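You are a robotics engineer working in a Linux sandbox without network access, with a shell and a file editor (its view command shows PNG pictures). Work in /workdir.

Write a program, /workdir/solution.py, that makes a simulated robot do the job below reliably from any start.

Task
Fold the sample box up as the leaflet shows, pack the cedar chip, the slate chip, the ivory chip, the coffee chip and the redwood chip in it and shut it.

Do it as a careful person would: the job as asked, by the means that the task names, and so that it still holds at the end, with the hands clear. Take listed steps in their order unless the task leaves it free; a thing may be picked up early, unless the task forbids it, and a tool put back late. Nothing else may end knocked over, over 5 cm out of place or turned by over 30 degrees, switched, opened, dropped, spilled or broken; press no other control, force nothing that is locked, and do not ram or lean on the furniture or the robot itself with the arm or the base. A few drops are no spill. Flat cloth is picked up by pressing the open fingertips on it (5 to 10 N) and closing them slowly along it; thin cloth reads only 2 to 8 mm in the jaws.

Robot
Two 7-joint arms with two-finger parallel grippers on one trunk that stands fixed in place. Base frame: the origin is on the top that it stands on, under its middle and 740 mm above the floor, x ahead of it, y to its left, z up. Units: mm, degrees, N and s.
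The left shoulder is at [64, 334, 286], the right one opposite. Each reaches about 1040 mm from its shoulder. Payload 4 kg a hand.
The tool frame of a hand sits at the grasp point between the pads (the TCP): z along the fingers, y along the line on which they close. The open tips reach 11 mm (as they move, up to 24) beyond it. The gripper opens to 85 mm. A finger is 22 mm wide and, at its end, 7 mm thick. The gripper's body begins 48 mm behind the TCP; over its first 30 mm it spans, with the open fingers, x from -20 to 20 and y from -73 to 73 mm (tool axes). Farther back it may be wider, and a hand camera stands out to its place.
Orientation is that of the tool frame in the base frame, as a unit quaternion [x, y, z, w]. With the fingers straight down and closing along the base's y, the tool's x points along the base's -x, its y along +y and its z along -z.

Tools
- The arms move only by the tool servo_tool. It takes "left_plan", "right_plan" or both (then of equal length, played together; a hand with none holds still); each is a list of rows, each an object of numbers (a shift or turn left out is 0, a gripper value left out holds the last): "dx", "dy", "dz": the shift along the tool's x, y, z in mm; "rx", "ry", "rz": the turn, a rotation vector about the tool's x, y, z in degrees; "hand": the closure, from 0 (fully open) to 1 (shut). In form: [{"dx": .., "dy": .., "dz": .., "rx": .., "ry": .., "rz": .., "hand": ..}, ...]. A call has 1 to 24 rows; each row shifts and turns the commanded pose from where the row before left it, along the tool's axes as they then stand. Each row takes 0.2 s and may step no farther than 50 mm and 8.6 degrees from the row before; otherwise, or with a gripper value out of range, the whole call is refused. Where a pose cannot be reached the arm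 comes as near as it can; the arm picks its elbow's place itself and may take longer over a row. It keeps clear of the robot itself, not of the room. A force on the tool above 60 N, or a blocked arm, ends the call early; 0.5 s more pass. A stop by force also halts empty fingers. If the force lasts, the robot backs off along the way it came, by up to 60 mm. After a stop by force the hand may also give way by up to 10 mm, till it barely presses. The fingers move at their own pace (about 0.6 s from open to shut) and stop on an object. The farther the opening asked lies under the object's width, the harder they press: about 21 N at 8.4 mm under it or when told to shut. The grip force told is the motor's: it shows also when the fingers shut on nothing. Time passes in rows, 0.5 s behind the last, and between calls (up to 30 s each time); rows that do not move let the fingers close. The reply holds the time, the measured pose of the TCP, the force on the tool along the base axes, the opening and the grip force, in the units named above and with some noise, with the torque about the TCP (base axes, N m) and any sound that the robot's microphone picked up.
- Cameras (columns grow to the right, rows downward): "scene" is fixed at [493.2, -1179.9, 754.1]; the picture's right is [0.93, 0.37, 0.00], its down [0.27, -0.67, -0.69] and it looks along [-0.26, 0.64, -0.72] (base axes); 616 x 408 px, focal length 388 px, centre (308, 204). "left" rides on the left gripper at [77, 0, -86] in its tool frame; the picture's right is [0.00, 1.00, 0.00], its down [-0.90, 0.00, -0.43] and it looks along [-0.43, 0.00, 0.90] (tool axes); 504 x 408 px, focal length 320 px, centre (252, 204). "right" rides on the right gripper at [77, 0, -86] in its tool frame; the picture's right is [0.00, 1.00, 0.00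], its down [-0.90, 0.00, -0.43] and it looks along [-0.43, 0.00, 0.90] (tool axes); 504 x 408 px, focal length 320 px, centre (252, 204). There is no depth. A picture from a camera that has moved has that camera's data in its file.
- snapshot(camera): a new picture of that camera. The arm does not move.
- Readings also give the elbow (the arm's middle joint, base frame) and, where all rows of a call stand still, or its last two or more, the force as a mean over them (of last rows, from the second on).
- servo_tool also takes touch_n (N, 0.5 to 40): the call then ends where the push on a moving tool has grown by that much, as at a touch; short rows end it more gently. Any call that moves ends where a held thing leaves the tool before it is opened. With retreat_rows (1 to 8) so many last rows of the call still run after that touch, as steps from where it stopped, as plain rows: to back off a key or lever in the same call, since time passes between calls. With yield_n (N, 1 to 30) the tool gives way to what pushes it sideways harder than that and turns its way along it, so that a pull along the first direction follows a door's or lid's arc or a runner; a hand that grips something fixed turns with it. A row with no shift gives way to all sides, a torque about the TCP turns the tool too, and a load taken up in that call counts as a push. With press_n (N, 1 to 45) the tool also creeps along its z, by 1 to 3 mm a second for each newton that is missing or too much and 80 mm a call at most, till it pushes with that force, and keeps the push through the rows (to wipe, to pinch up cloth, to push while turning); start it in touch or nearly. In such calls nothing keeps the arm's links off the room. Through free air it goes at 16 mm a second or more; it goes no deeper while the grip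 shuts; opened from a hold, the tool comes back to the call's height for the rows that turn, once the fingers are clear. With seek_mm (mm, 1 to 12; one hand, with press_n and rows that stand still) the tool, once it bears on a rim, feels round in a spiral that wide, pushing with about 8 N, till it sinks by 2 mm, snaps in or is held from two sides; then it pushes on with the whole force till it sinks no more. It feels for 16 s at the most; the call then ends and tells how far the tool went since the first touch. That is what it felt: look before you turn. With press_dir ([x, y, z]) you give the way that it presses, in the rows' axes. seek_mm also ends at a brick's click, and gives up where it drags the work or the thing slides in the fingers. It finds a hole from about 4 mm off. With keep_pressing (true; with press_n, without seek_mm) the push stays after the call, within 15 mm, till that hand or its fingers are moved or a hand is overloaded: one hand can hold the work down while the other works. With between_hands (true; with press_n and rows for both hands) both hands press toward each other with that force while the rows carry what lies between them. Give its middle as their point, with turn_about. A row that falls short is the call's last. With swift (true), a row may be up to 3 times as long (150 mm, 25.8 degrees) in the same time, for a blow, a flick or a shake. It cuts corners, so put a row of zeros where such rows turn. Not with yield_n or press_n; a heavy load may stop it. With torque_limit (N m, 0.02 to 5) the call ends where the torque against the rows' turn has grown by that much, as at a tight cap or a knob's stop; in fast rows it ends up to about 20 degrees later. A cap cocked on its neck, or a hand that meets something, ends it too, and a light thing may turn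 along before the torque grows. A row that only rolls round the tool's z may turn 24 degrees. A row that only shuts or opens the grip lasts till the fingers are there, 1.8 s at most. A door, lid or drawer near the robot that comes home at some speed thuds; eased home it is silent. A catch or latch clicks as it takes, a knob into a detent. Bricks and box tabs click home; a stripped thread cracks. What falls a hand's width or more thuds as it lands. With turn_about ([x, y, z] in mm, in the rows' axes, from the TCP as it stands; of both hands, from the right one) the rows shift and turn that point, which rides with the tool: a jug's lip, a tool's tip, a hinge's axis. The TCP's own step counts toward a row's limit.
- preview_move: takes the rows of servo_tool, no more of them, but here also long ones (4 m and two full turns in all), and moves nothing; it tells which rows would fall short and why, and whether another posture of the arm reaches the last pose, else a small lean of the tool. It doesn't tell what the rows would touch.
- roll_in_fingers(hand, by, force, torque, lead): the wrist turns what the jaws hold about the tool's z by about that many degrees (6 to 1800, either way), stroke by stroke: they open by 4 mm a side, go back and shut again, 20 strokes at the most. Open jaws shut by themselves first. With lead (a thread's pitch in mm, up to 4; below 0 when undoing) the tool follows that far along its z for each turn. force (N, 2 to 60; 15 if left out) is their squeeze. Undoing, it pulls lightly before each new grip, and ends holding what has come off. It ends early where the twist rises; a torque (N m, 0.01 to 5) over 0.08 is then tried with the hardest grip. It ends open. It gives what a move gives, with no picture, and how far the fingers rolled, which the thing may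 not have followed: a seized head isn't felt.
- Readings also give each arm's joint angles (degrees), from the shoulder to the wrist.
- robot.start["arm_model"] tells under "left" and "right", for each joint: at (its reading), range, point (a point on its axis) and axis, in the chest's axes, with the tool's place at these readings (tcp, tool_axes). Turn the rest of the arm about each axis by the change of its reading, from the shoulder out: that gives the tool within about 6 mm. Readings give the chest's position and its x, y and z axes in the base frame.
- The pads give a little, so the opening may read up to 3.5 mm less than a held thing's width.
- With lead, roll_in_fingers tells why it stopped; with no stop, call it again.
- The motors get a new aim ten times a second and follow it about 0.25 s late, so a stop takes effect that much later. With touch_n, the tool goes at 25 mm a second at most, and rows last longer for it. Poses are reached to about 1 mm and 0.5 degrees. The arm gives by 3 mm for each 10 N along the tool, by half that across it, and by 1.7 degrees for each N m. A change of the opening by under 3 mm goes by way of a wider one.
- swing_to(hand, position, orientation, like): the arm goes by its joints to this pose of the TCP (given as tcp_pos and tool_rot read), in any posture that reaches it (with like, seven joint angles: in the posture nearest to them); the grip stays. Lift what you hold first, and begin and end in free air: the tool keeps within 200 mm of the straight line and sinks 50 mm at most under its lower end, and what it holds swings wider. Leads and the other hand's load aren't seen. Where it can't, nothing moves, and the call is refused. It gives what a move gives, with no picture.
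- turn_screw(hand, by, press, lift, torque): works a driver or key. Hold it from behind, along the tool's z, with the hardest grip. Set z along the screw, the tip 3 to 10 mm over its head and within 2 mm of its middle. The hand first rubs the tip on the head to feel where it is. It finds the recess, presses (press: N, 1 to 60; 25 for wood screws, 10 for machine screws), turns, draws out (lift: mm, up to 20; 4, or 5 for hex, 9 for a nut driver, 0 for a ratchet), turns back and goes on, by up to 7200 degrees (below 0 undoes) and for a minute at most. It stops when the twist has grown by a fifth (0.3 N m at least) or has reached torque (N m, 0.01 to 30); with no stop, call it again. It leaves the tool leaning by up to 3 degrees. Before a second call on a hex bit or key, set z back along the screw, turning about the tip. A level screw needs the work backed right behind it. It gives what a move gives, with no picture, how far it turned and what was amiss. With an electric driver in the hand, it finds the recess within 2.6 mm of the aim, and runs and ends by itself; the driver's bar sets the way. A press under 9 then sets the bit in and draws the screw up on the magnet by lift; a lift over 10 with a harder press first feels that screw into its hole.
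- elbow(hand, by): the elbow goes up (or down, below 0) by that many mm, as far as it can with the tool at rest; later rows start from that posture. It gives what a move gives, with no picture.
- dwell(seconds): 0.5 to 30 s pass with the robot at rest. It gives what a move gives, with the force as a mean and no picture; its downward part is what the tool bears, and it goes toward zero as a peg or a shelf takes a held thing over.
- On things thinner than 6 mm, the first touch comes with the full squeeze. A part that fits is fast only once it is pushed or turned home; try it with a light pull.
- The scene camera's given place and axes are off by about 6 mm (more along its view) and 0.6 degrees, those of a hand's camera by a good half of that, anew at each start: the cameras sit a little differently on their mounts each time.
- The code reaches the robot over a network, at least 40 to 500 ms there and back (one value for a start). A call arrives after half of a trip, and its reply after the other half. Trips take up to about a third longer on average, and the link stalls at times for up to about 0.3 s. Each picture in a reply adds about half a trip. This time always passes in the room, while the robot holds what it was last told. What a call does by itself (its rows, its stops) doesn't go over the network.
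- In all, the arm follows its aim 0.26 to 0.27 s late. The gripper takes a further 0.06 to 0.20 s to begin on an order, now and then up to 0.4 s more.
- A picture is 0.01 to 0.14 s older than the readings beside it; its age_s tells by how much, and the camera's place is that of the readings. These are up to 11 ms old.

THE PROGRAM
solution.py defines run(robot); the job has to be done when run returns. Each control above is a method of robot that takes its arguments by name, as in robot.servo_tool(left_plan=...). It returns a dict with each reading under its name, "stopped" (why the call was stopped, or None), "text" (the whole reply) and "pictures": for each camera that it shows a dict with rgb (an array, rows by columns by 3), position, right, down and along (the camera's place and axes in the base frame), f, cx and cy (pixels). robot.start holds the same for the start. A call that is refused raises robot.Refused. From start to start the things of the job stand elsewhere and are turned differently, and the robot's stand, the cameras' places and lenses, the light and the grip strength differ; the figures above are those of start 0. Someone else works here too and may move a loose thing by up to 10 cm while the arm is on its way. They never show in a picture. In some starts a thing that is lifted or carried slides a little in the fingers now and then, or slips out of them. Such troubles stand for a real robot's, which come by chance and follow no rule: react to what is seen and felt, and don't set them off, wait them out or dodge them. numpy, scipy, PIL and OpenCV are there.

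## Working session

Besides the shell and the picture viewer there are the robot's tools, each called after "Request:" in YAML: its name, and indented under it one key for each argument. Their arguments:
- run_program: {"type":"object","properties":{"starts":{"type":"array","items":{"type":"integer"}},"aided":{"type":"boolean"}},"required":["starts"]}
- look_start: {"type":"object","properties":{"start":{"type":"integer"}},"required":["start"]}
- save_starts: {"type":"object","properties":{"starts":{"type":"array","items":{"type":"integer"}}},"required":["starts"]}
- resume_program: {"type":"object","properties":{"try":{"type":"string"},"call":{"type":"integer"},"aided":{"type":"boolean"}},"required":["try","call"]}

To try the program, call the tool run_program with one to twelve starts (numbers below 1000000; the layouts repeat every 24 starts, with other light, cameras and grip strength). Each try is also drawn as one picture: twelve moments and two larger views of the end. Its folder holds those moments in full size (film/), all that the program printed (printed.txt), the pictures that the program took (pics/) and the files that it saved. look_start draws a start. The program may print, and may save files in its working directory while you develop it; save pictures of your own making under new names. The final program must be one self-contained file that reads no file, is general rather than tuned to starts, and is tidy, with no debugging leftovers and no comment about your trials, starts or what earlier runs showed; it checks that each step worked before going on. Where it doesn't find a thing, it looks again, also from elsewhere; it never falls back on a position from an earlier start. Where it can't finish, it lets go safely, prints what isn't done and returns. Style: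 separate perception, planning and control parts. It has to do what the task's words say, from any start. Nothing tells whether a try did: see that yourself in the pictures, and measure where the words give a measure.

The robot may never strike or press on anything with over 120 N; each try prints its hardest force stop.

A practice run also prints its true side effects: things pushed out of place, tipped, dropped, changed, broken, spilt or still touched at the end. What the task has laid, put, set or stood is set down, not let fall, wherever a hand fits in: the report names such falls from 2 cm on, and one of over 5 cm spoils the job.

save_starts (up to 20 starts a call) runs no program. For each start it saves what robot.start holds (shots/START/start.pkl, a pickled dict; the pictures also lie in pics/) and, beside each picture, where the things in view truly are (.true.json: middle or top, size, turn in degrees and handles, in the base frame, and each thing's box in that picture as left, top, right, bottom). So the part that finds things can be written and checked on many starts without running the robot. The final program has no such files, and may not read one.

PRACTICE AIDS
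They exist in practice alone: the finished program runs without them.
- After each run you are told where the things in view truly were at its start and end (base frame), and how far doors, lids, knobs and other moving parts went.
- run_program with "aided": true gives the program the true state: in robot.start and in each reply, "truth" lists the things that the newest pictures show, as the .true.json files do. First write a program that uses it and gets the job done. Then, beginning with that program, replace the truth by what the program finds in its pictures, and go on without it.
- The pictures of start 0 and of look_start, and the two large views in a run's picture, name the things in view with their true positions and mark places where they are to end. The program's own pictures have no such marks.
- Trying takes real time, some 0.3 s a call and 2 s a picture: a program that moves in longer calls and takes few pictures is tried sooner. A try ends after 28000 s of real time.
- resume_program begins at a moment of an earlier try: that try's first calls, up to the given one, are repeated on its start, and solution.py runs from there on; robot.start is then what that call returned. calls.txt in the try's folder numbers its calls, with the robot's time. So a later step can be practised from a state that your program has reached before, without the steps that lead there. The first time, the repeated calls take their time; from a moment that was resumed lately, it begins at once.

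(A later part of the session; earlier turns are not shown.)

```bash
cd /workdir; cat dev/g0.py | tail -n +331; cat src/x_dev.py; cat dev/lib.py; cat dev/p1.py; ls dev
```

```text
    park(D,other(h),a[:2],70); D.travel(h,a[:2],70); H.move(h,[b],step=25); H.wait(h,4,width=30); H.move(h,[lifted(a,20)])
    a,b=a2,b2; park(D,other(h),a[:2],70)
    D.travel(h,a[:2]); H.move(h,[lifted(b,15)],step=25); H.move(h,[b[:2]],step=8); H.wait(h,3,width=53); H.move(h,[a[:2]]); D.look(h); print('  at',D.box.local(D.T[name]['centre']),wrap(D.T[name]['yaw']-D.box.yaw,180))
def shut_path(b,along,pitch,flip,lean=0,r1=120):
    R=turn(b.axes[:,0],-lean)@turn(b.axes[:,1],pitch)@tool_frame(-UP,flip*b.axes[:,1])
    def pose(Y,z): return b.point([along,Y+7,z+11*abs(sind(pitch))])-R[:,2]*tip_reach(0),R
    t0=b.angles['back wall']; L=212
    def up(t,back=0): return pose(END_Y+L*cosd(t)+5+back,L*sind(t)-np.interp(t,[t0,90],[35,25]))
    def on(t,r): return pose(END_Y+r*cosd(t)+1.5*sind(t),49.5+r*sind(t)-1.5*cosd(t))
    return [lifted(up(t0,12),80),up(t0,12)]+[up(t) for t in np.linspace(t0,90,5)]+[on(t,np.interp(t,[90,180],[135,r1])) for t in (105,120,135,145,155,160,163,166,169,172,175,178,180,182)]
def shut(D,h):
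    H=D.H; b=D.box
    path,_=D.best(h,[(abs(pitch)*.5+abs(lean)*.2,shut_path(b,0,pitch,flip,lean),(pitch,flip,lean)) for pitch in (-10,0,10) for flip in (1,-1) for lean in (0,5,10,15)],0,without=NET)
    park(D,other(h),path[-1]); D.travel(h,path[0],0); H.move(h,path[1:3],step=15)
    for k,p in enumerate(path[3:]):
        H.move(h,[p],step=10)
        if k>5: D.look("scene",h); D.say(k,h)
        if H.force(h)[2]>12: break
    dwell(D,10); D.look('scene',h); D.say('held',h)
    H.move(h,[lifted(H.aim[h],15)],step=5); H.move(h,[lifted(H.aim[h],150)]); D.look('scene',h); D.say('free',h); dwell(D,10); D.look('scene',h); D.say('later',h); print(D.sounds)
def crimp_path(b,name,skew,flip,m0=45,end=135,depth=23,last=160):
    L=40 if 'wing' in name else 38; lam=b.angles['back wall']; c5=b.angles['lid']; f0=b.angles[name]
    def pose(phi,m=0,w=0,k=1,back=0,r=None,skew=skew):
        s=b.folded({'back wall':lam*k+2*(1-k),'lid':c5*k}); c,e,n=s.crease(name)
        if 'wing' in name: c=c+s.placement('lid')[0][:,1]*8
        u=e*cosd(phi)+n*sind(phi); v=n*cosd(phi)-e*sind(phi)
        zt=-(e*cosd(phi+m)+n*sind(phi+m)); y=n*cosd(phi+m)-e*sind(phi+m)
        R=turn(y,skew)@tool_frame(zt,flip*y)
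        if r is None: tip=c+u*(L-depth/cosd(m)+9*abs(sind(skew)))+v*1.5-y*max(w,3)/2
        else: tip=c+u*(r+9*abs(sind(skew)))-v*1.5+y*max(w,3)/2
        return tip-R[:,2]*(tip_reach(max(w,3))+back),R,w
    M=max(m0-f0,0) if 'wing' in name else max(35-f0,0)
    path=[pose(f0,M,45,back=70),pose(f0,M,45,back=2)]+[pose(f0+M-m,m,depth*sind(m)/cosd(m)+3 if m else 0) for m in np.linspace(M,0,5)]+[pose(f0+M)]*2
    path+=[pose(p,k=k) for p,k in ((max(70,f0),0.5),(90,0),(115,0),(end,0))]
    r=L-depth
    path+=[pose(p,ps-p,w,0,r=rr,skew=skew*sk) for p,ps,w,rr,sk in ((140,128,9,r,1),(143,120,14,r,.8),(146,110,21,r,.5),(150,100,26,r+2,.2),(last,90,32,r+7,0))]
    return path+[pose(p,90-p,40,k,r=r+7,skew=0,back=bk) for p,k,bk in ((130,0,0),(100,0,0),(90,0.6,0),(85,1,0),(85,1,70))]
def crimp(D,h,name):
    H=D.H; _,m,skew,flip,path=crimp_best(D,h,name); print(' crimp',name,m,skew,flip)
    if m<-5: raise Trouble('crimp')
    def rep(tag): D.look('scene',h); D.say(tag,h)
    park(D,other(h),path[0][:2],45); D.travel(h,path[0][:2],45); H.move(h,path[1:2],step=15)
    H.move(h,path[2:9],step=10); rep('grip'); H.move(h,path[9:13],step=15); rep('lean')
    for k in range(13,18): H.move(h,[path[k]],step=8); rep(k)
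    dwell(D,10); rep('end')
    H.move(h,path[18:],step=10); rep('free')
def setup(robot):
    D=Dev(robot); D.leaf=([-96,-612,133],87); D.quiet=['front wall','wall top','inner wall','left front ear','right front ear','left side','right side','left back ear','right back ear']
    D.known=dict.fromkeys(D.quiet,89.)|{'back wall':24,'left lid wing':80,'right lid wing':80,'lid flap':83}; D.look('scene','right','left'); return D
def iron_path(b,name,skew,flip,tau=16,stand=45,wend=24):
    lam=b.angles['back wall']; c5=b.angles['lid']
    def pose(w,k=0,up=0,tau=tau):
        s=b.folded({'back wall':lam*k,'lid':c5*k}); c,e,n=s.crease(name)
        if 'wing' in name: c=c+s.placement('lid')[0][:,1]*8
        zt=-(n*cosd(tau)-e*sind(tau)); y=-e*cosd(tau)-n*sind(tau)
        R=turn(e,skew)@tool_frame(zt,flip*y); y=R[:,1]*flip
        tip=c-e*stand+n*(1.5+7*sind(tau)+11*abs(sind(skew))+up)-y*w/2
        return tip-R[:,2]*tip_reach(w),R,w
    return [pose(72,1,80),pose(72,1,3),pose(72,0.5),pose(72,0.1)]+[pose(w) for w in np.linspace(72,wend,9)]+[pose(w) for w in (35,48,60,72)]+[pose(72,0.5),pose(72,1,3),pose(72,1,80)]
def iron(D,h,name,**kw):
    H=D.H
    path,_=D.best(h,[(abs(sk),iron_path(D.box,name,sk,fl,**kw),(sk,fl)) for sk in (-15,0,15) for fl in (1,-1)],60,without=NET)
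    def rep(tag): D.look('scene',h); D.say(tag,h)
    D.travel(h,path[0][:2],72); H.move(h,path[1:5],step=15); H.press(h,-UP,18,rows=6); rep('pressed')
    dz=H.aim[h][0][2]-path[4][0][2]; print('dz',dz); low=[(p+UP*dz,R,w) for p,R,w in path]
    for k in (5,7,9,11): H.move(h,low[k:k+2],step=8); rep(k)
    dwell(D,10); rep('end')
    H.move(h,low[13:17]+path[17:],step=12); rep('free')
def rocked(b,k=1):
    r=Box(b.origin,b.yaw,b.angles); Q=turn(b.axes[:,0],-k*b.angles['back wall']); pv=b.point([0,END_Y,1.5])
    r._placed[None]=(Q@b.axes,pv+Q@(b.origin-pv)); return r
def flatten_path(b,name,along,pitch,flip,end=163):
    at,e,n=b.crease(name)
    if 'wing' in name: along+=8
    pose=stylus(b,name,along,pitch,flip,True); r=30
    return [pose(25,110),pose(20,32)]+[pose(r*cosd(t)+1.5*sind(t)-1,1.5+r*sind(t)-1.5*cosd(t)) for t in (90,105,120,135,150,end)]+[pose(-15,30),pose(10,40),pose(20,110)]
def flatten_plan(D,name,quiet=False):
    real=D.box; D.box=b=rocked(real); s=np.sign(NET[name][2][0])
    W=[(abs(pitch)*0.7,h,[flatten_path(b,name,al,pitch,flip)[k] for k in (0,1,7)],(al,pitch,flip)) for h in HANDS for al in ((0,) if s else (-50,0,50)) for pitch in range(-20,21,10) for flip in (1,-1)]
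    P=D.P; pt=b.point; b.point=lambda p,panel=None: pt(p,panel or 'lid') if np.ndim(p)==2 else pt(p,panel)
    try: return pair(D,W,lambda i:[(0,X,Y) for X in (-50,-25,0,25,50) for Y in (160,190,225)],[name],0,quiet)
    finally: D.box=real
def flatten(D,name):
    H=D.H; h,poses,info,hp=flatten_plan(D,name); g=other(h); b=D.box; pv=b.point([0,END_Y,1.5]); lam=b.angles['back wall']
    tip=hp[0]+hp[1][:,2]*tip_reach(0); arc=[(hp[0]-tip+pv+turn(b.axes[:,0],lam*k)@(tip-pv),hp[1]) for k in (1,.66,.33,.05)]
    park(D,h,lifted(arc[0],60)); D.travel(g,lifted(arc[0],60),0); H.move(g,arc,step=15); H.press(g,-UP,18,keep_pressing=True)
    def rep(tag): D.look('scene',h); D.say(tag,h)
    D.box=rocked(b); path=flatten_path(D.box,name,*info); D.travel(h,path[0][:2],0); H.move(h,path[1:6],step=10); rep('mid'); H.move(h,path[6:8],step=6); dwell(D,10); rep('end')
    H.move(h,path[8:],step=15); H.resync(g); H.move(g,arc[::-1]+[lifted(arc[0],60)],step=12); H.aim[g]=H.pose(g); rep('free')
def crimp_path(b,name,skew,flip,m0=45,end=100,depth=23):
    L=40 if 'wing' in name else 38; lam=b.angles['back wall']; c5=b.angles['lid']; f0=b.angles[name]
    def pose(phi,m=0,w=0,k=1,back=0):
        s=b.folded({'back wall':lam*k+2*(1-k),'lid':c5*k}); c,e,n=s.crease(name)
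        if 'wing' in name: c=c+s.placement('lid')[0][:,1]*8
        u=e*cosd(phi)+n*sind(phi); v=n*cosd(phi)-e*sind(phi)
        zt=-(e*cosd(phi+m)+n*sind(phi+m)); y=n*cosd(phi+m)-e*sind(phi+m)
        R=turn(y,skew)@tool_frame(zt,flip*y); tip=c+u*(L-depth/cosd(m)+9*abs(sind(skew)))+v*1.5-y*max(w,3)/2
        return tip-R[:,2]*(tip_reach(max(w,3))+back),R,w
    M=max(m0-f0,0) if 'wing' in name else 35
    path=[pose(f0,M,45,back=70),pose(f0,M,45,back=2)]+[pose(f0+M-m,m,depth*sind(m)/cosd(m)+3 if m else 0) for m in np.linspace(M,0,5)]+[pose(f0+M)]*2
    path+=[pose(p,k=k) for p,k in ((70,0.5),(90,0),(95,0),(end+10,0))]+[pose(90,k=0),pose(70,k=0.3),pose(65)]
    p,R,_=path[-1]
    return path+[(p,R,35)]*3+[(p-R[:,2]*70,R,35)]
def crimp(D,h,name):
    H=D.H; _,m,skew,flip,path=crimp_best(D,h,name); print(' crimp',name,m,skew,flip)
    if m<-12: raise Trouble('crimp')
    def rep(tag): D.look('scene',h); D.say(tag,h)
    park(D,other(h),path[0][:2],45); D.travel(h,path[0][:2],45); H.move(h,path[1:2],step=15)
    H.move(h,path[2:9],step=10); H.move(h,path[9:13],step=15); dwell(D,5); rep('end')
    H.move(h,path[13:],step=15); rep('free')
def pinch_path(b,s,lean,pitch,flip,along=125,d=17,pull=15):
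    name='right lid wing' if s>0 else 'left lid wing'; X,Y=b.axes[:,0],b.axes[:,1]
    R=turn(X,pitch)@turn(Y,s*lean)@tool_frame(-UP,flip*Y); c4,c5=b.angles['back wall'],b.angles['lid']
    def pose(c4,c5,phi,out=0,up=0,fwd=0):
        p=b.folded({'back wall':c4,'lid':c5,name:phi}).point([s*(WING_X+d),LID_Y+along,0],name)
        tip=p+X*s*(out+11*cosd(lean))-UP*(11*sind(lean)-up)-Y*fwd
        return tip-R[:,2]*tip_reach(0),R
    f0=b.angles[name]
    path=[pose(c4,c5,f0,30,90),pose(c4,c5,f0,30),pose(c4,c5,f0),pose(c4,c5,102)]
    path+=[pose(c4+(90-c4)*k,c5+(12-c5)*k,102,fwd=pull*k/2) for k in (.2,.4,.6,.8,1)]+[pose(90,t,102,fwd=pull*np.interp(t,[12,40],[.5,1])) for t in (25,38,50,62,73)]
    return path+[pose(90,73,102,25,fwd=pull),pose(90,73,102,30,90,fwd=pull)]
def pinch_plan(D):
    b=D.box; best=None
    for s in (1,-1):
        ch={}
        for h,ss in zip(HANDS,(s,-s)):
            c=[(abs(lean-20)*.3+abs(pitch)*.3,pinch_path(b,ss,lean,pitch,flip),(ss,lean,pitch,flip)) for lean in (15,25,35) for pitch in (-20,-10,0,10,20) for flip in (1,-1)]
            c=[(k-min(m,15)+1000*(m<0),p,i) for k,p,i in c for m in [D.P.margins(h,*stack(p),0,(),None,True).min()]]
            ch[h]=min(c,key=lambda t:t[0])
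        k=sum(v[0] for v in ch.values())
        if not best or k<best[0]: best=(k,ch)
    print('pinch',round(best[0]),[v[2] for v in best[1].values()]); return {h:v[1] for h,v in best[1].items()}
def both(D,paths,step=10):
    H=D.H; rows={h:[] for h in HANDS}
    for k in range(len(paths['left'])):
        n=max(len(H.rows(h,[paths[h][k]],step,None)) for h in HANDS)
        for h in HANDS:
            a,b=H.aim[h],paths[h][k]; rows[h]+=[r for r,_ in H.rows(h,[(a[0]+(b[0]-a[0])*t,b[1]) for t in np.arange(1,n+1)/n],50,None)]; H.aim[h]=b
    for k in range(0,len(rows['left']),24): H.note(D.robot.servo_tool(left_plan=rows['left'][k:k+24],right_plan=rows['right'][k:k+24]))
def pinch(D):
    H=D.H; P=pinch_plan(D)
    park(D,'left',P['right'][0]); D.travel('right',P['right'][0],0); D.travel('left',P['left'][0],0)
    for h in HANDS: H.settle(h,P[h][1])
    for ks in ((2,3),(4,5),(6,7,8),(9,),(10,),(11,),(12,),(13,),(14,),(15,)):
        both(D,{h:[P[h][k] for k in ks] for h in HANDS}); D.look('scene','right'); D.say(ks[-1],'right')
def tuck(D,h):
    H=D.H; b=D.box
    path,_=D.best(h,[(abs(pt),[(b.point([0,-40,z])-R[:,2]*tip_reach(0),R) for z in (150,90,52)],(pt,roll)) for pt in (0,10,20) for roll in range(0,360,90) for R in [turn(np.cross(heading(bearing(b.origin-D.P.arms[h].foot)),UP),-pt)@tool_frame(-UP,heading(b.yaw+roll))]],0,without=NET)
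    park(D,other(h),path[0]); D.travel(h,path[0],0); H.move(h,path[1:2]); H.move(h,path[2:],step=8,touch_n=10); dwell(D,10); D.look('scene',h); D.say('held',h)
    H.move(h,[lifted(H.aim[h],15)],step=5); H.move(h,[lifted(H.aim[h],150)]); D.look('scene',h); D.say('free',h); dwell(D,20); D.look('scene',h); D.say('later',h)
def pinch_path(b,s,lean,pitch,flip,along=132,d=22,sweep=30):
    name='right lid wing' if s>0 else 'left lid wing'; X,Y=b.axes[:,0],b.axes[:,1]
    c4,c5=b.angles['back wall'],b.angles['lid']
    def pose(c4,c5,phi,out=0,up=0,fwd=0):
        Q=turn(X,pitch+np.interp(c4+c5,[55,85],[-sweep/2,sweep/2])); R=Q@turn(Y,s*lean)@tool_frame(-UP,flip*Y)
        p=b.folded({'back wall':c4,'lid':c5,name:phi}).point([s*(WING_X+d),LID_Y+along,0],name)
        tip=p+X*s*out+R[:,0]*np.sign(R[:,0]@X)*s*11+UP*up-Y*fwd
        return tip-R[:,2]*tip_reach(0),R
    f0=b.angles[name]
    path=[pose(c4,c5,f0,30,90),pose(c4,c5,f0,30),pose(c4,c5,f0),pose(c4,c5,108)]
    path+=[pose(a,c,108,up=u,fwd=f) for a,c,u,f in ((40,1,0,0),(53,2,0,0),(66,4,0,0),(78,6,-1,2),(90,10,-3,5),(90,25,-4,10),(90,38,-4,13),(90,50,-3,15),(90,62,-2,15),(90,73,0,15))]
    return path+[pose(90,73,108,25,fwd=15),pose(90,73,108,30,90,fwd=15)]
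def corner_path(b,s,pitch,flip,alpha=25,along=128,meet=22):
    X,Y=b.axes[:,0],b.axes[:,1]; o=s*X
    def frame(t):
        m=Y*cosd(t)+UP*sind(t); y=o*cosd(alpha)-m*sind(alpha); z=unit(-UP+y*(y@UP))
        return m,y,turn(y*s,pitch)@tool_frame(z,flip*y)
    def on(t,w,out=0,off=0,r=along):
        m,y,R=frame(t); u=UP*cosd(t)-Y*sind(t); x=R[:,0]
        inner=b.point([0,END_Y,49.5])+u*r+m*(1.5+11*abs(x@m)+off)+o*(WING_X-3-50*cosd(alpha)+11*abs(x@o)+out)
        return inner+y*w/2-R[:,2]*tip_reach(w),R,w
    def up(t,back=0):
        p,R,w=on(0,80,14,0,163.5); L=212
        return p+Y*(L*cosd(t)+back)+UP*(L*sind(t)-L-np.interp(t,[24,90],[35,30])),R,w
    t0=b.angles['back wall']
    rise=[(up(t0,16)[0]+UP*80,*up(t0)[1:]),up(t0,16)]+[up(t) for t in np.linspace(t0,90,5)]+[on(meet/2,80,14),on(meet,80,14)]
    join=[(on(meet,80,14,15)[0]+UP*70,*on(meet,80,14)[1:]),on(meet,80,14,15),on(meet,80,14)]
    down=[on(meet,65,7),on(meet,50)]+[on(t,50) for t in (32,42,52,62,72,78)]+[on(78,50,12),on(84,50,12),on(91,50,12,-1)]
    return rise,join,down,[on(91,50,12,15),on(91,50,12,120)]
def corner_plan(D):
    b=D.box; best=None
    for s in (1,-1):
      for A in HANDS:
        ch={}
        for h,ss in zip(HANDS,(s,-s)):
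            c=[]
            for pitch in range(-30,31,10):
                for flip in (1,-1):
                    P=corner_path(b,ss,pitch,flip); p=P[h!=A]+P[2]+P[3]
                    m=D.P.margins(h,*stack(p),60,(),None,True).min(); c.append((abs(pitch)*.3-min(m,15)+1000*(m<0),P,(ss,pitch,flip)))
            ch[h]=min(c,key=lambda t:t[0])
        k=sum(v[0] for v in ch.values())
        if not best or k<best[0]: best=(k,ch,A)
    print('corner',round(best[0]),best[2],[v[2] for v in best[1].values()]); return best[2],{h:v[1] for h,v in best[1].items()},{h:v[2] for h,v in best[1].items()}
def both(D,paths,step=10):
    H=D.H; rows={h:[] for h in HANDS}
    for k in range(len(paths['left'])):
        n=max(len(H.rows(h,[paths[h][k]],step,None)) for h in HANDS)
        for h in HANDS:
            a,b=H.aim[h],paths[h][k]; rows[h]+=[r for r,_ in H.rows(h,[(a[0]+(b[0]-a[0])*t,a[1]@Rotation.from_rotvec(Rotation.from_matrix(a[1].T@b[1]).as_rotvec()*t).as_matrix(),*b[2:]) for t in np.arange(1,n+1)/n],50,None)]; H.aim[h]=b[:2]
    for k in range(0,len(rows['left']),24): H.note(D.robot.servo_tool(left_plan=rows['left'][k:k+24],right_plan=rows['right'][k:k+24]))
def corner(D):
    H=D.H; A,P,I=corner_plan(D); B=other(A)
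    def rep(tag): D.look('scene',A); D.say(tag,A); print('     B',H.force(B)@D.box.axes)
    park(D,B,P[A][0][-1][:2],80); D.travel(A,P[A][0][0][:2],80); H.move(A,P[A][0][1:7],step=15); rep('up'); H.move(A,P[A][0][7:],step=10); dwell(D,8); rep('meet')
    P={h:corner_path(D.box,*I[h]) for h in HANDS}; H.move(A,P[A][0][-1:],step=8); rep('again')
    D.travel(B,P[B][1][0][:2],80); H.move(B,P[B][1][1:],step=15)
    for ks in ((0,1),(2,3),(4,),(5,),(6,7),(8,9,10)):
        both(D,{h:[P[h][2][k] for k in ks] for h in HANDS}); rep(ks[-1])
    dwell(D,12); both(D,{h:P[h][3] for h in HANDS},12); rep('free'); dwell(D,30); rep('later')
def precrease(D,top=40):
    H=D.H; b=D.box; X,Y=b.axes[:,0],b.axes[:,1]; best=None
    def path(pitch,flip,lean):
        R=turn(X,-lean)@turn(Y,pitch)@tool_frame(-UP,flip*Y)
        def pose(y,z): return b.point([0,y+7,z+11*abs(sind(pitch))])-R[:,2]*tip_reach(0),R
        t0=b.angles['back wall']; L=212
        def up(t,back=0): return pose(END_Y+L*cosd(t)+5+back,L*sind(t)-np.interp(t,[t0,90],[35,25]))
        def on(t,r=140): return pose(END_Y-r*sind(t)+1.5*cosd(t),49.5+r*cosd(t)+1.5*sind(t))
        return [lifted(up(t0,12),80),up(t0,12)]+[up(t) for t in np.linspace(t0,90,5)]+[on(t) for t in np.linspace(10,top,4)]+[on(15),up(75),up(55),lifted(up(50,12),70)]
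    swept=b.folded({'back wall':90,'lid':top}).plates()
    for h in HANDS:
        g=other(h)
        c=[(abs(pt)*.5+le*.3-min(m,15)+1000*(m<0),p) for pt in range(-30,31,10) for fl in (1,-1) for le in (0,10) for p in [path(pt,fl,le)] for m in [D.P.margins(h,*stack(p),0,(),None,True).min()]]
        k,p=min(c,key=lambda t:t[0]); cc,r=D.P.arms[h].spheres(*stack(p),0); body=(cc.reshape(-1,3),np.tile(r,len(cc))); c=[]
        for pt in range(-50,51,10):
            for le in (10,20,30):
                for fl in (1,-1):
                    R=turn(X,le)@turn(Y,pt)@tool_frame(-UP,fl*Y); q=(b.point([0,-END_Y-1.5-9,18])-R[:,2]*tip_reach(0),R); qs=[lifted((q[0]-Y*8,R),80),(q[0]-Y*8,R),q]
                    m=D.P.margins(g,*stack(qs),0,swept,body,True).min(); c.append((abs(pt)*.2-min(m,15)+1000*(m<0),qs))
        k2,qs=min(c,key=lambda t:t[0])
        if not best or k+k2<best[0]: best=(k+k2,h,p,qs)
    k,h,p,qs=best; g=other(h); print('precrease',k,h)
    def rep(tag): D.look('scene',h); D.say(tag,h); print('     B',H.force(g)@D.box.axes)
    if k>500 or not hasattr(D.robot,'servo_tool'): return
    park(D,h,qs[0]); D.travel(g,qs[0],0); H.move(g,qs[1:],step=15); D.travel(h,p[0],0); H.move(h,p[1:7],step=15); rep('up'); H.move(h,p[7:11],step=10); rep('top'); dwell(D,10); rep('held')
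    H.move(h,p[11:],step=15); H.move(g,qs[1::-1]); rep('free')
def corner_path(b,s,pitch,flip,alpha=25,along=128,meet=28,w=55):
    X,Y=b.axes[:,0],b.axes[:,1]; o=s*X
    def on(t,out=0,off=0,r=along):
        m=Y*cosd(t)+UP*sind(t); y=o*cosd(alpha)-m*sind(alpha); R=turn(y*s,pitch)@tool_frame(unit(-UP+y*(y@UP)),flip*y)
        u=UP*cosd(t)-Y*sind(t); x=R[:,0]
        inner=b.point([0,END_Y,49.5])+u*r+m*(1.5+11*abs(x@m)+off)+o*(WING_X-1-w*cosd(alpha)+11*abs(x@o)+out)
        return inner+y*w/2-R[:,2]*tip_reach(w),R,w
    edge=b.local(b.point([0,FLAP_Y,0],'lid')); t0=np.degrees(np.arctan2(edge[2],edge[1]-END_Y))
    def up(t,back=0):
        p,R,_=on(0,30,0,163.5); L=210
        return p+Y*(L*cosd(t)+back)+UP*(L*sind(t)-L-30),R,w
    rise=[(up(t0,16)[0]+UP*80,*up(t0)[1:]),up(t0,16)]+[up(t) for t in np.linspace(t0,90,3)]+[on(meet/2,30),on(meet,30)]
    down=[on(meet,15),on(meet)]+[on(t) for t in (38,48,58,68,76)]+[on(76,12),on(84,12),on(91,12,-1)]
    return rise,rise,down,[on(91,12,15),on(91,12,120)]
def corner(D):
    H=D.H; A,P,I=corner_plan(D); A='right'; B='left'
    def rep(tag): D.look('scene','right','left'); D.say(tag,A); print('     B',H.force(B)@D.box.axes)
    park(D,B,P[A][0][0][:2],55); D.travel(A,P[A][0][0][:2],55); D.travel(B,P[B][0][0][:2],55)
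    both(D,{h:P[h][0][1:] for h in HANDS},15); rep('meet')
    for ks in ((0,1),(2,3),(4,5,6),(7,8,9)):
        both(D,{h:[P[h][2][k] for k in ks] for h in HANDS}); rep(ks[-1])
    both(D,{h:[P[h][2][-1]] for h in HANDS}); dwell(D,12); rep('held'); both(D,{h:P[h][3] for h in HANDS},12); rep('free'); dwell(D,30); rep('later')

np.set_printoptions(suppress=True, precision=1, linewidth=200)
class Dev:
    def __init__(s, robot):
        s.robot=robot; s.H=Hands(robot); s.P=Planner(robot.start); s.T={}; s.sounds=[]
        note=s.H.note
        def n2(rep):
            for t in rep.get('truth',[]) or []: s.T[t['name']]=t
            s.sounds+=[l for l in rep.get('text','').split('\n') if 'sound' in l or 'click' in l]
            if rep.get('stopped'): print('STOP',rep['stopped'],rep['left_width'],rep['right_width'],rep['right_tcp_pos'])
            return note(rep)
        s.H.note=n2; n2(robot.start)
    def look(s,*cams):
        for c in cams or ('scene',): s.H.picture(c)
        t=s.T['sample box']
        s.box=Box(t['centre'],t['yaw'],getattr(s,'known',{})|{k[11:]:v['now'] for k,v in s.T.items() if 'now' in v})
        if 'leaflet' in s.T or hasattr(s,'leaf'):
            c,y=(s.T['leaflet']['centre'],s.T['leaflet']['yaw']) if 'leaflet' in s.T else s.leaf
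            ax=turn(UP,y); ax=ax if (ax[:,1]@(np.array(c)-s.box.origin))>0 else turn(UP,y+180)
            s.P.blocks=[(np.array(c)-ax[:,1]*21,ax@turn([1,0,0],-30),np.array([215,5,152.]))]
        return s.box
    def say(s,tag,h=None):
        b=s.box; t=s.T['sample box']
        out=[tag,'box',np.array(t['centre']),t['yaw'],t['tilt'],{''.join(w[0] for w in k.split()) if ' ' in k else k:round(v) for k,v in b.angles.items() if abs(v)>0.6 and k not in getattr(s,'quiet',())}]
        if h:
            p,R=s.H.pose(h); w=s.H.width(h)
            out+=['|',h[0],'tip',b.local(p+R[:,2]*tip_reach(w)),'w',w,'F',s.H.force(h)@b.axes]
        print(*out)
    def body(s,h): return s.P.body(h,s.H.pose(h),s.H.width(h))
    def travel(s,h,goal,width=None):
        w=max(s.H.width(h),width or 0); s.H.straighten(h)
        path=s.P.route(h,s.H.aim[h],goal,w,s.box.plates(),s.body(other(h)))
        s.H.move(h,path,width=width)
    def best(s,h,cands,width,without=(),avoid=True):
        """cands: (cost,poses,info)"""
        out=[]
        for cost,poses,info in cands:
            m=s.P.margins(h,*stack(poses),width,s.box.plates(without),s.body(other(h)) if avoid else None,True).min()
            out.append((cost-min(m,15)+(1000 if m<0 else 0),m,poses,info))
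        out.sort(key=lambda t:t[0]); print(' best',h,round(out[0][1],1),out[0][3])
        if out[0][1]<-15: raise Trouble('none')
        return out[0][2],out[0][3]
    def hold(s,h,X,Y,force=25,w=60,z=CARD):
        spot=s.box.point([X,Y,z]); az=bearing(spot-s.P.arms[h].shoulder); c=[]
        for d in (-30,-15,0,15,30):
            for pitch in range(0,61,5):
              for flip in (1,-1):
                f=heading(az+d); R=tool_frame(f*sind(pitch)-UP*cosd(pitch),flip*np.cross(UP,f))
                p=spot+UP*11*sind(pitch)-R[:,2]*tip_reach(w)
                c.append((pitch*0.5+abs(d)*0.1+(5 if R[2,0]<0 else 0),[(p+UP*70,R),(p,R)],(d,pitch,flip)))
        (a,b),_=s.best(h,c,w,avoid=False)
        s.travel(h,a,w); s.H.move(h,[lifted(b,4)]); s.H.press(h,-UP,force,keep_pressing=True)
    def release(s,h,up=70):
        s.H.resync(h); a=s.H.aim[h]; s.H.move(h,[lifted(a,12)],step=6); s.H.move(h,[lifted(a,up)]*2); s.H.aim[h]=s.H.pose(h)
import pickle,json,sys,time,os,glob
for _f in ('a_geom','b_see','c_plan'): exec(compile(open(f'/workdir/src/{_f}.py').read(),_f,'exec'))
np.set_printoptions(precision=1,suppress=True,linewidth=200)
def start(k): return pickle.load(open(f'/workdir/shots/{k}/start.pkl','rb'))
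def truth(k):
    T={}
    for c in ('scene','left','right'):
        t=json.load(open(f'/workdir/shots/{k}/pics/000_{c}.true.json')); t=t if isinstance(t,list) else t['things']
        T|={o['name']:o for o in t}
    return T
def robot_body(s,r):
    C,R=[],[]
    for h in HANDS:
        a=Arm(s,h); p=np.array(r[h+'_tcp_pos']); rot=Rotation.from_quat(r[h+'_tool_rot']).as_matrix()
        c,rr=a.spheres(p[None],rot[None],r[h+'_width']); C+=[c[0],a.column()[0]]; R+=[rr,a.column()[1]]
    return np.concatenate(C),np.concatenate(R)
def draw(view,box=None,scale=2,rgb=None):
    im=np.exp(np.dstack([view.colours[...,0]-view.colours[...,2]/2-view.colours[...,1]/2,view.colours[...,0],view.colours[...,0]-view.colours[...,2]/2+view.colours[...,1]/2]))-6
    im=cv2.resize(np.clip(im,0,255).astype(np.uint8),None,fx=scale,fy=scale,interpolation=cv2.INTER_CUBIC)
    if box is not None:
        e=Edges(box,view)
        for uv,o,ev in zip(e.uv,e.outer,e.evidence()): cv2.circle(im,tuple(((uv*scale-.5)*8).astype(int)),9,((0,255,0) if o else (255,255,0)) if ev>0 else (0,0,255) if o else (255,0,255),-1,cv2.LINE_AA,3)
    return im
exec(open('/workdir/dev/lib.py').read())
from multiprocessing import Pool
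def one(k):
    s=start(k); TT=truth(k); T=TT['sample box']; M={c:np.zeros(6) for c in MOUNT_PLAY}; t=time.time()
    V=[View(c,s['pictures'][c],robot_body(s,s),M) for c in MOUNT_PLAY]
    b,sc=find_blank(V[:1])
    if sc<.7: b,sc=find_blank(V)
    f=fit_box(b,V,cameras=('scene',)); t1=time.time()
    tc=[table_colour(v,f) for v in V]; VV=[v for v,c in zip(V,tc) if c is not None]; tc=[c for c in tc if c is not None]
    L,ls=find_leaflet(VV[:1],tc,f.origin); t2=time.time(); tb=find_table(VV,tc,f,L)
    print(k,round(sc,2),f.origin[:2]-T['centre'][:2],round(wrap(f.yaw-T['yaw']),1),len(VV),'leaf',round(ls,2),(L.origin+L.axes[:,1]*96)[:2],round(bearing(L.axes[:,0])),TT.get('leaflet',{}).get('centre'),TT.get('leaflet',{}).get('yaw'),'table',tb.yaw,tb.reaches,round(t1-t),round(t2-t1),round(time.time()-t2),flush=True)
    v=V[0]; im=draw(v,None,1); c=v.project(L.corners())[0].astype(int)
    cv2.polylines(im,[c[[0,1,4,3]]],True,(255,0,0),1)
    P=[np.linalg.solve(tb.normals[[i,(i+1)%4]],tb.reaches[[i,(i+1)%4]]) for i in range(4)]
    for i in range(4):
        uv,d=v.project(level(np.linspace(P[i],P[i-1],120)))
        for u in uv[d>30]: cv2.circle(im,tuple(np.clip(u,-9,999).astype(int).tolist()),1,(0,0,255),-1)
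    im=cv2.resize(im,(462,306),interpolation=cv2.INTER_AREA); cv2.putText(im,str(k),(5,20),0,.7,(0,255,255),2); return im
cv2.setNumThreads(1)
ims=Pool(2).map(one,range(24),1)
cv2.imwrite('pics/a.png',np.vstack([np.hstack(ims[i:i+4]) for i in range(0,24,4)]))
base.py
e1.py
e2.py
e3.py
e4.py
e5.py
e6.py
e7.py
f1.py
f2.py
f3.py
g0.py
g1.py
g2.py
g3.py
j1.py
j2.py
lib.py
m1.py
m2.py
off.py
p0.py
p1.py
sheet.py
view.py
```

```bash
cd /workdir; cat shots/2/pics/000_scene.true.json | head -c 3500
```

```text
{"time_s": 0.0, "things": [{"name": "sample box", "centre": [285.0, -547.0, 2.0], "size": [223.0, 173.0, 3.0], "yaw": -179.0, "tilt": 0, "foot_top_z": [0.0, 3.0], "box": [272, 206, 378, 270]}, {"name": "cedar chip", "centre": [235.0, -258.0, 10.0], "size": [45.0, 70.0, 19.0], "yaw": -21.0, "tilt": 0, "foot_top_z": [0.0, 19.0], "box": [321, 151, 348, 173]}, {"name": "sample box inside", "top": [285.0, -548.0, 3.0], "size": [196.0, 136.0], "yaw": -179.0}, {"name": "slate chip", "centre": [335.0, -249.0, 10.0], "size": [45.0, 70.0, 19.0], "yaw": -178.0, "tilt": 0, "foot_top_z": [0.0, 19.0], "box": [360, 155, 380, 177]}, {"name": "ivory chip", "centre": [273.0, -144.0, 10.0], "size": [45.0, 70.0, 19.0], "yaw": 155.0, "tilt": 0, "foot_top_z": [0.0, 19.0], "box": [343, 132, 369, 152]}, {"name": "coffee chip", "centre": [152.0, -151.0, 10.0], "size": [45.0, 70.0, 19.0], "yaw": -4.0, "tilt": 0, "foot_top_z": [0.0, 19.0], "box": [305, 127, 327, 147]}, {"name": "redwood chip", "centre": [144.0, -254.0, 10.0], "size": [45.0, 70.0, 19.0], "yaw": -98.0, "tilt": 0, "foot_top_z": [0.0, 19.0], "box": [289, 147, 318, 166]}, {"name": "sample box left side", "centre": [420.0, -544.0, 2.0], "moves": "turns", "axis": [0.02, -1.0, 0.0], "pivot": [396.0, -544.0, 2.0], "now": 0.0, "shut_open":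 [90.0, 0.0], "box": [366, 221, 397, 274]}, {"name": "sample box left back ear", "centre": [422.0, -654.0, 2.0], "handles": [[413.0, -675.0, 2.0]], "moves": "turns", "axis": [-1.0, -0.02, 0.0], "pivot": [423.0, -627.0, 2.0], "now": 0.0, "shut_open": [90.0, 0.0], "box": [363, 270, 386, 291]}, {"name": "sample box left front ear", "centre": [418.0, -431.0, 2.0], "handles": [[408.0, -409.0, 2.0]], "moves": "turns", "axis": [1.0, 0.02, 0.0], "pivot": [419.0, -460.0, 2.0], "now": -0.0, "shut_open": [90.0, 0.0], "box": [379, 206, 398, 224]}, {"name": "sample box left lid wing", "centre": [415.0, -763.0, 2.0], "handles": [[428.0, -774.0, 2.0]], "moves": "turns", "axis": [0.02, -1.0, 0.0], "pivot": [396.0, -761.0, 2.0], "now": 0.0, "shut_open": [90.0, 0.0], "box": [346, 288, 374, 344]}, {"name": "sample box back wall", "centre": [287.0, -657.0, 2.0], "moves": "turns", "axis": [-1.0, -0.02, 0.0], "pivot": [286.0, -633.0, 2.0], "now": -0.0, "shut_open": [90.0, 0.0], "box": [266, 253, 366, 287]}, {"name": "sample box front wall", "centre": [282.0, -436.0, 2.0], "moves": "turns", "axis": [1.0, 0.02, 0.0], "pivot": [283.0, -460.0, 2.0], "now": -0.0, "shut_open": [90.0, 0.0], "box": [292, 194, 381, 220]}, {"name": "sample box lid", "centre": [289.0, -763.0, 2.0], "moves": "turns", "axis": [-1.0, -0.02, 0.0], "pivot": [287.0, -681.0, 2.0], "now": 0.0, "shut_open": [90.0, 0.0], "box": [243, 268, 360, 347]}, {"name": "sample box wall top", "centre": [282.0, -408.0, 2.0], "moves": "turns", "axis": [1.0, 0.02, 0.0], "pivot": [282.0, -412.0, 2.0], "now": -0.0, "shut_open": [90.0, 0.0], "box": [298, 193, 380, 208]}, {"name": "sample box inner wall", "centre": [281.0, -382.0, 2.0], "handles": [[281.0, -366.0, 2.0]], "moves": "turns", "axis": [1.0, 0.02, 0.0], "pivot": [282.0, -405.0, 2.0], "now":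 -0.0, "shut_open": [90.0, 0.0], "box": [299, 182, 381, 206]}]}
```

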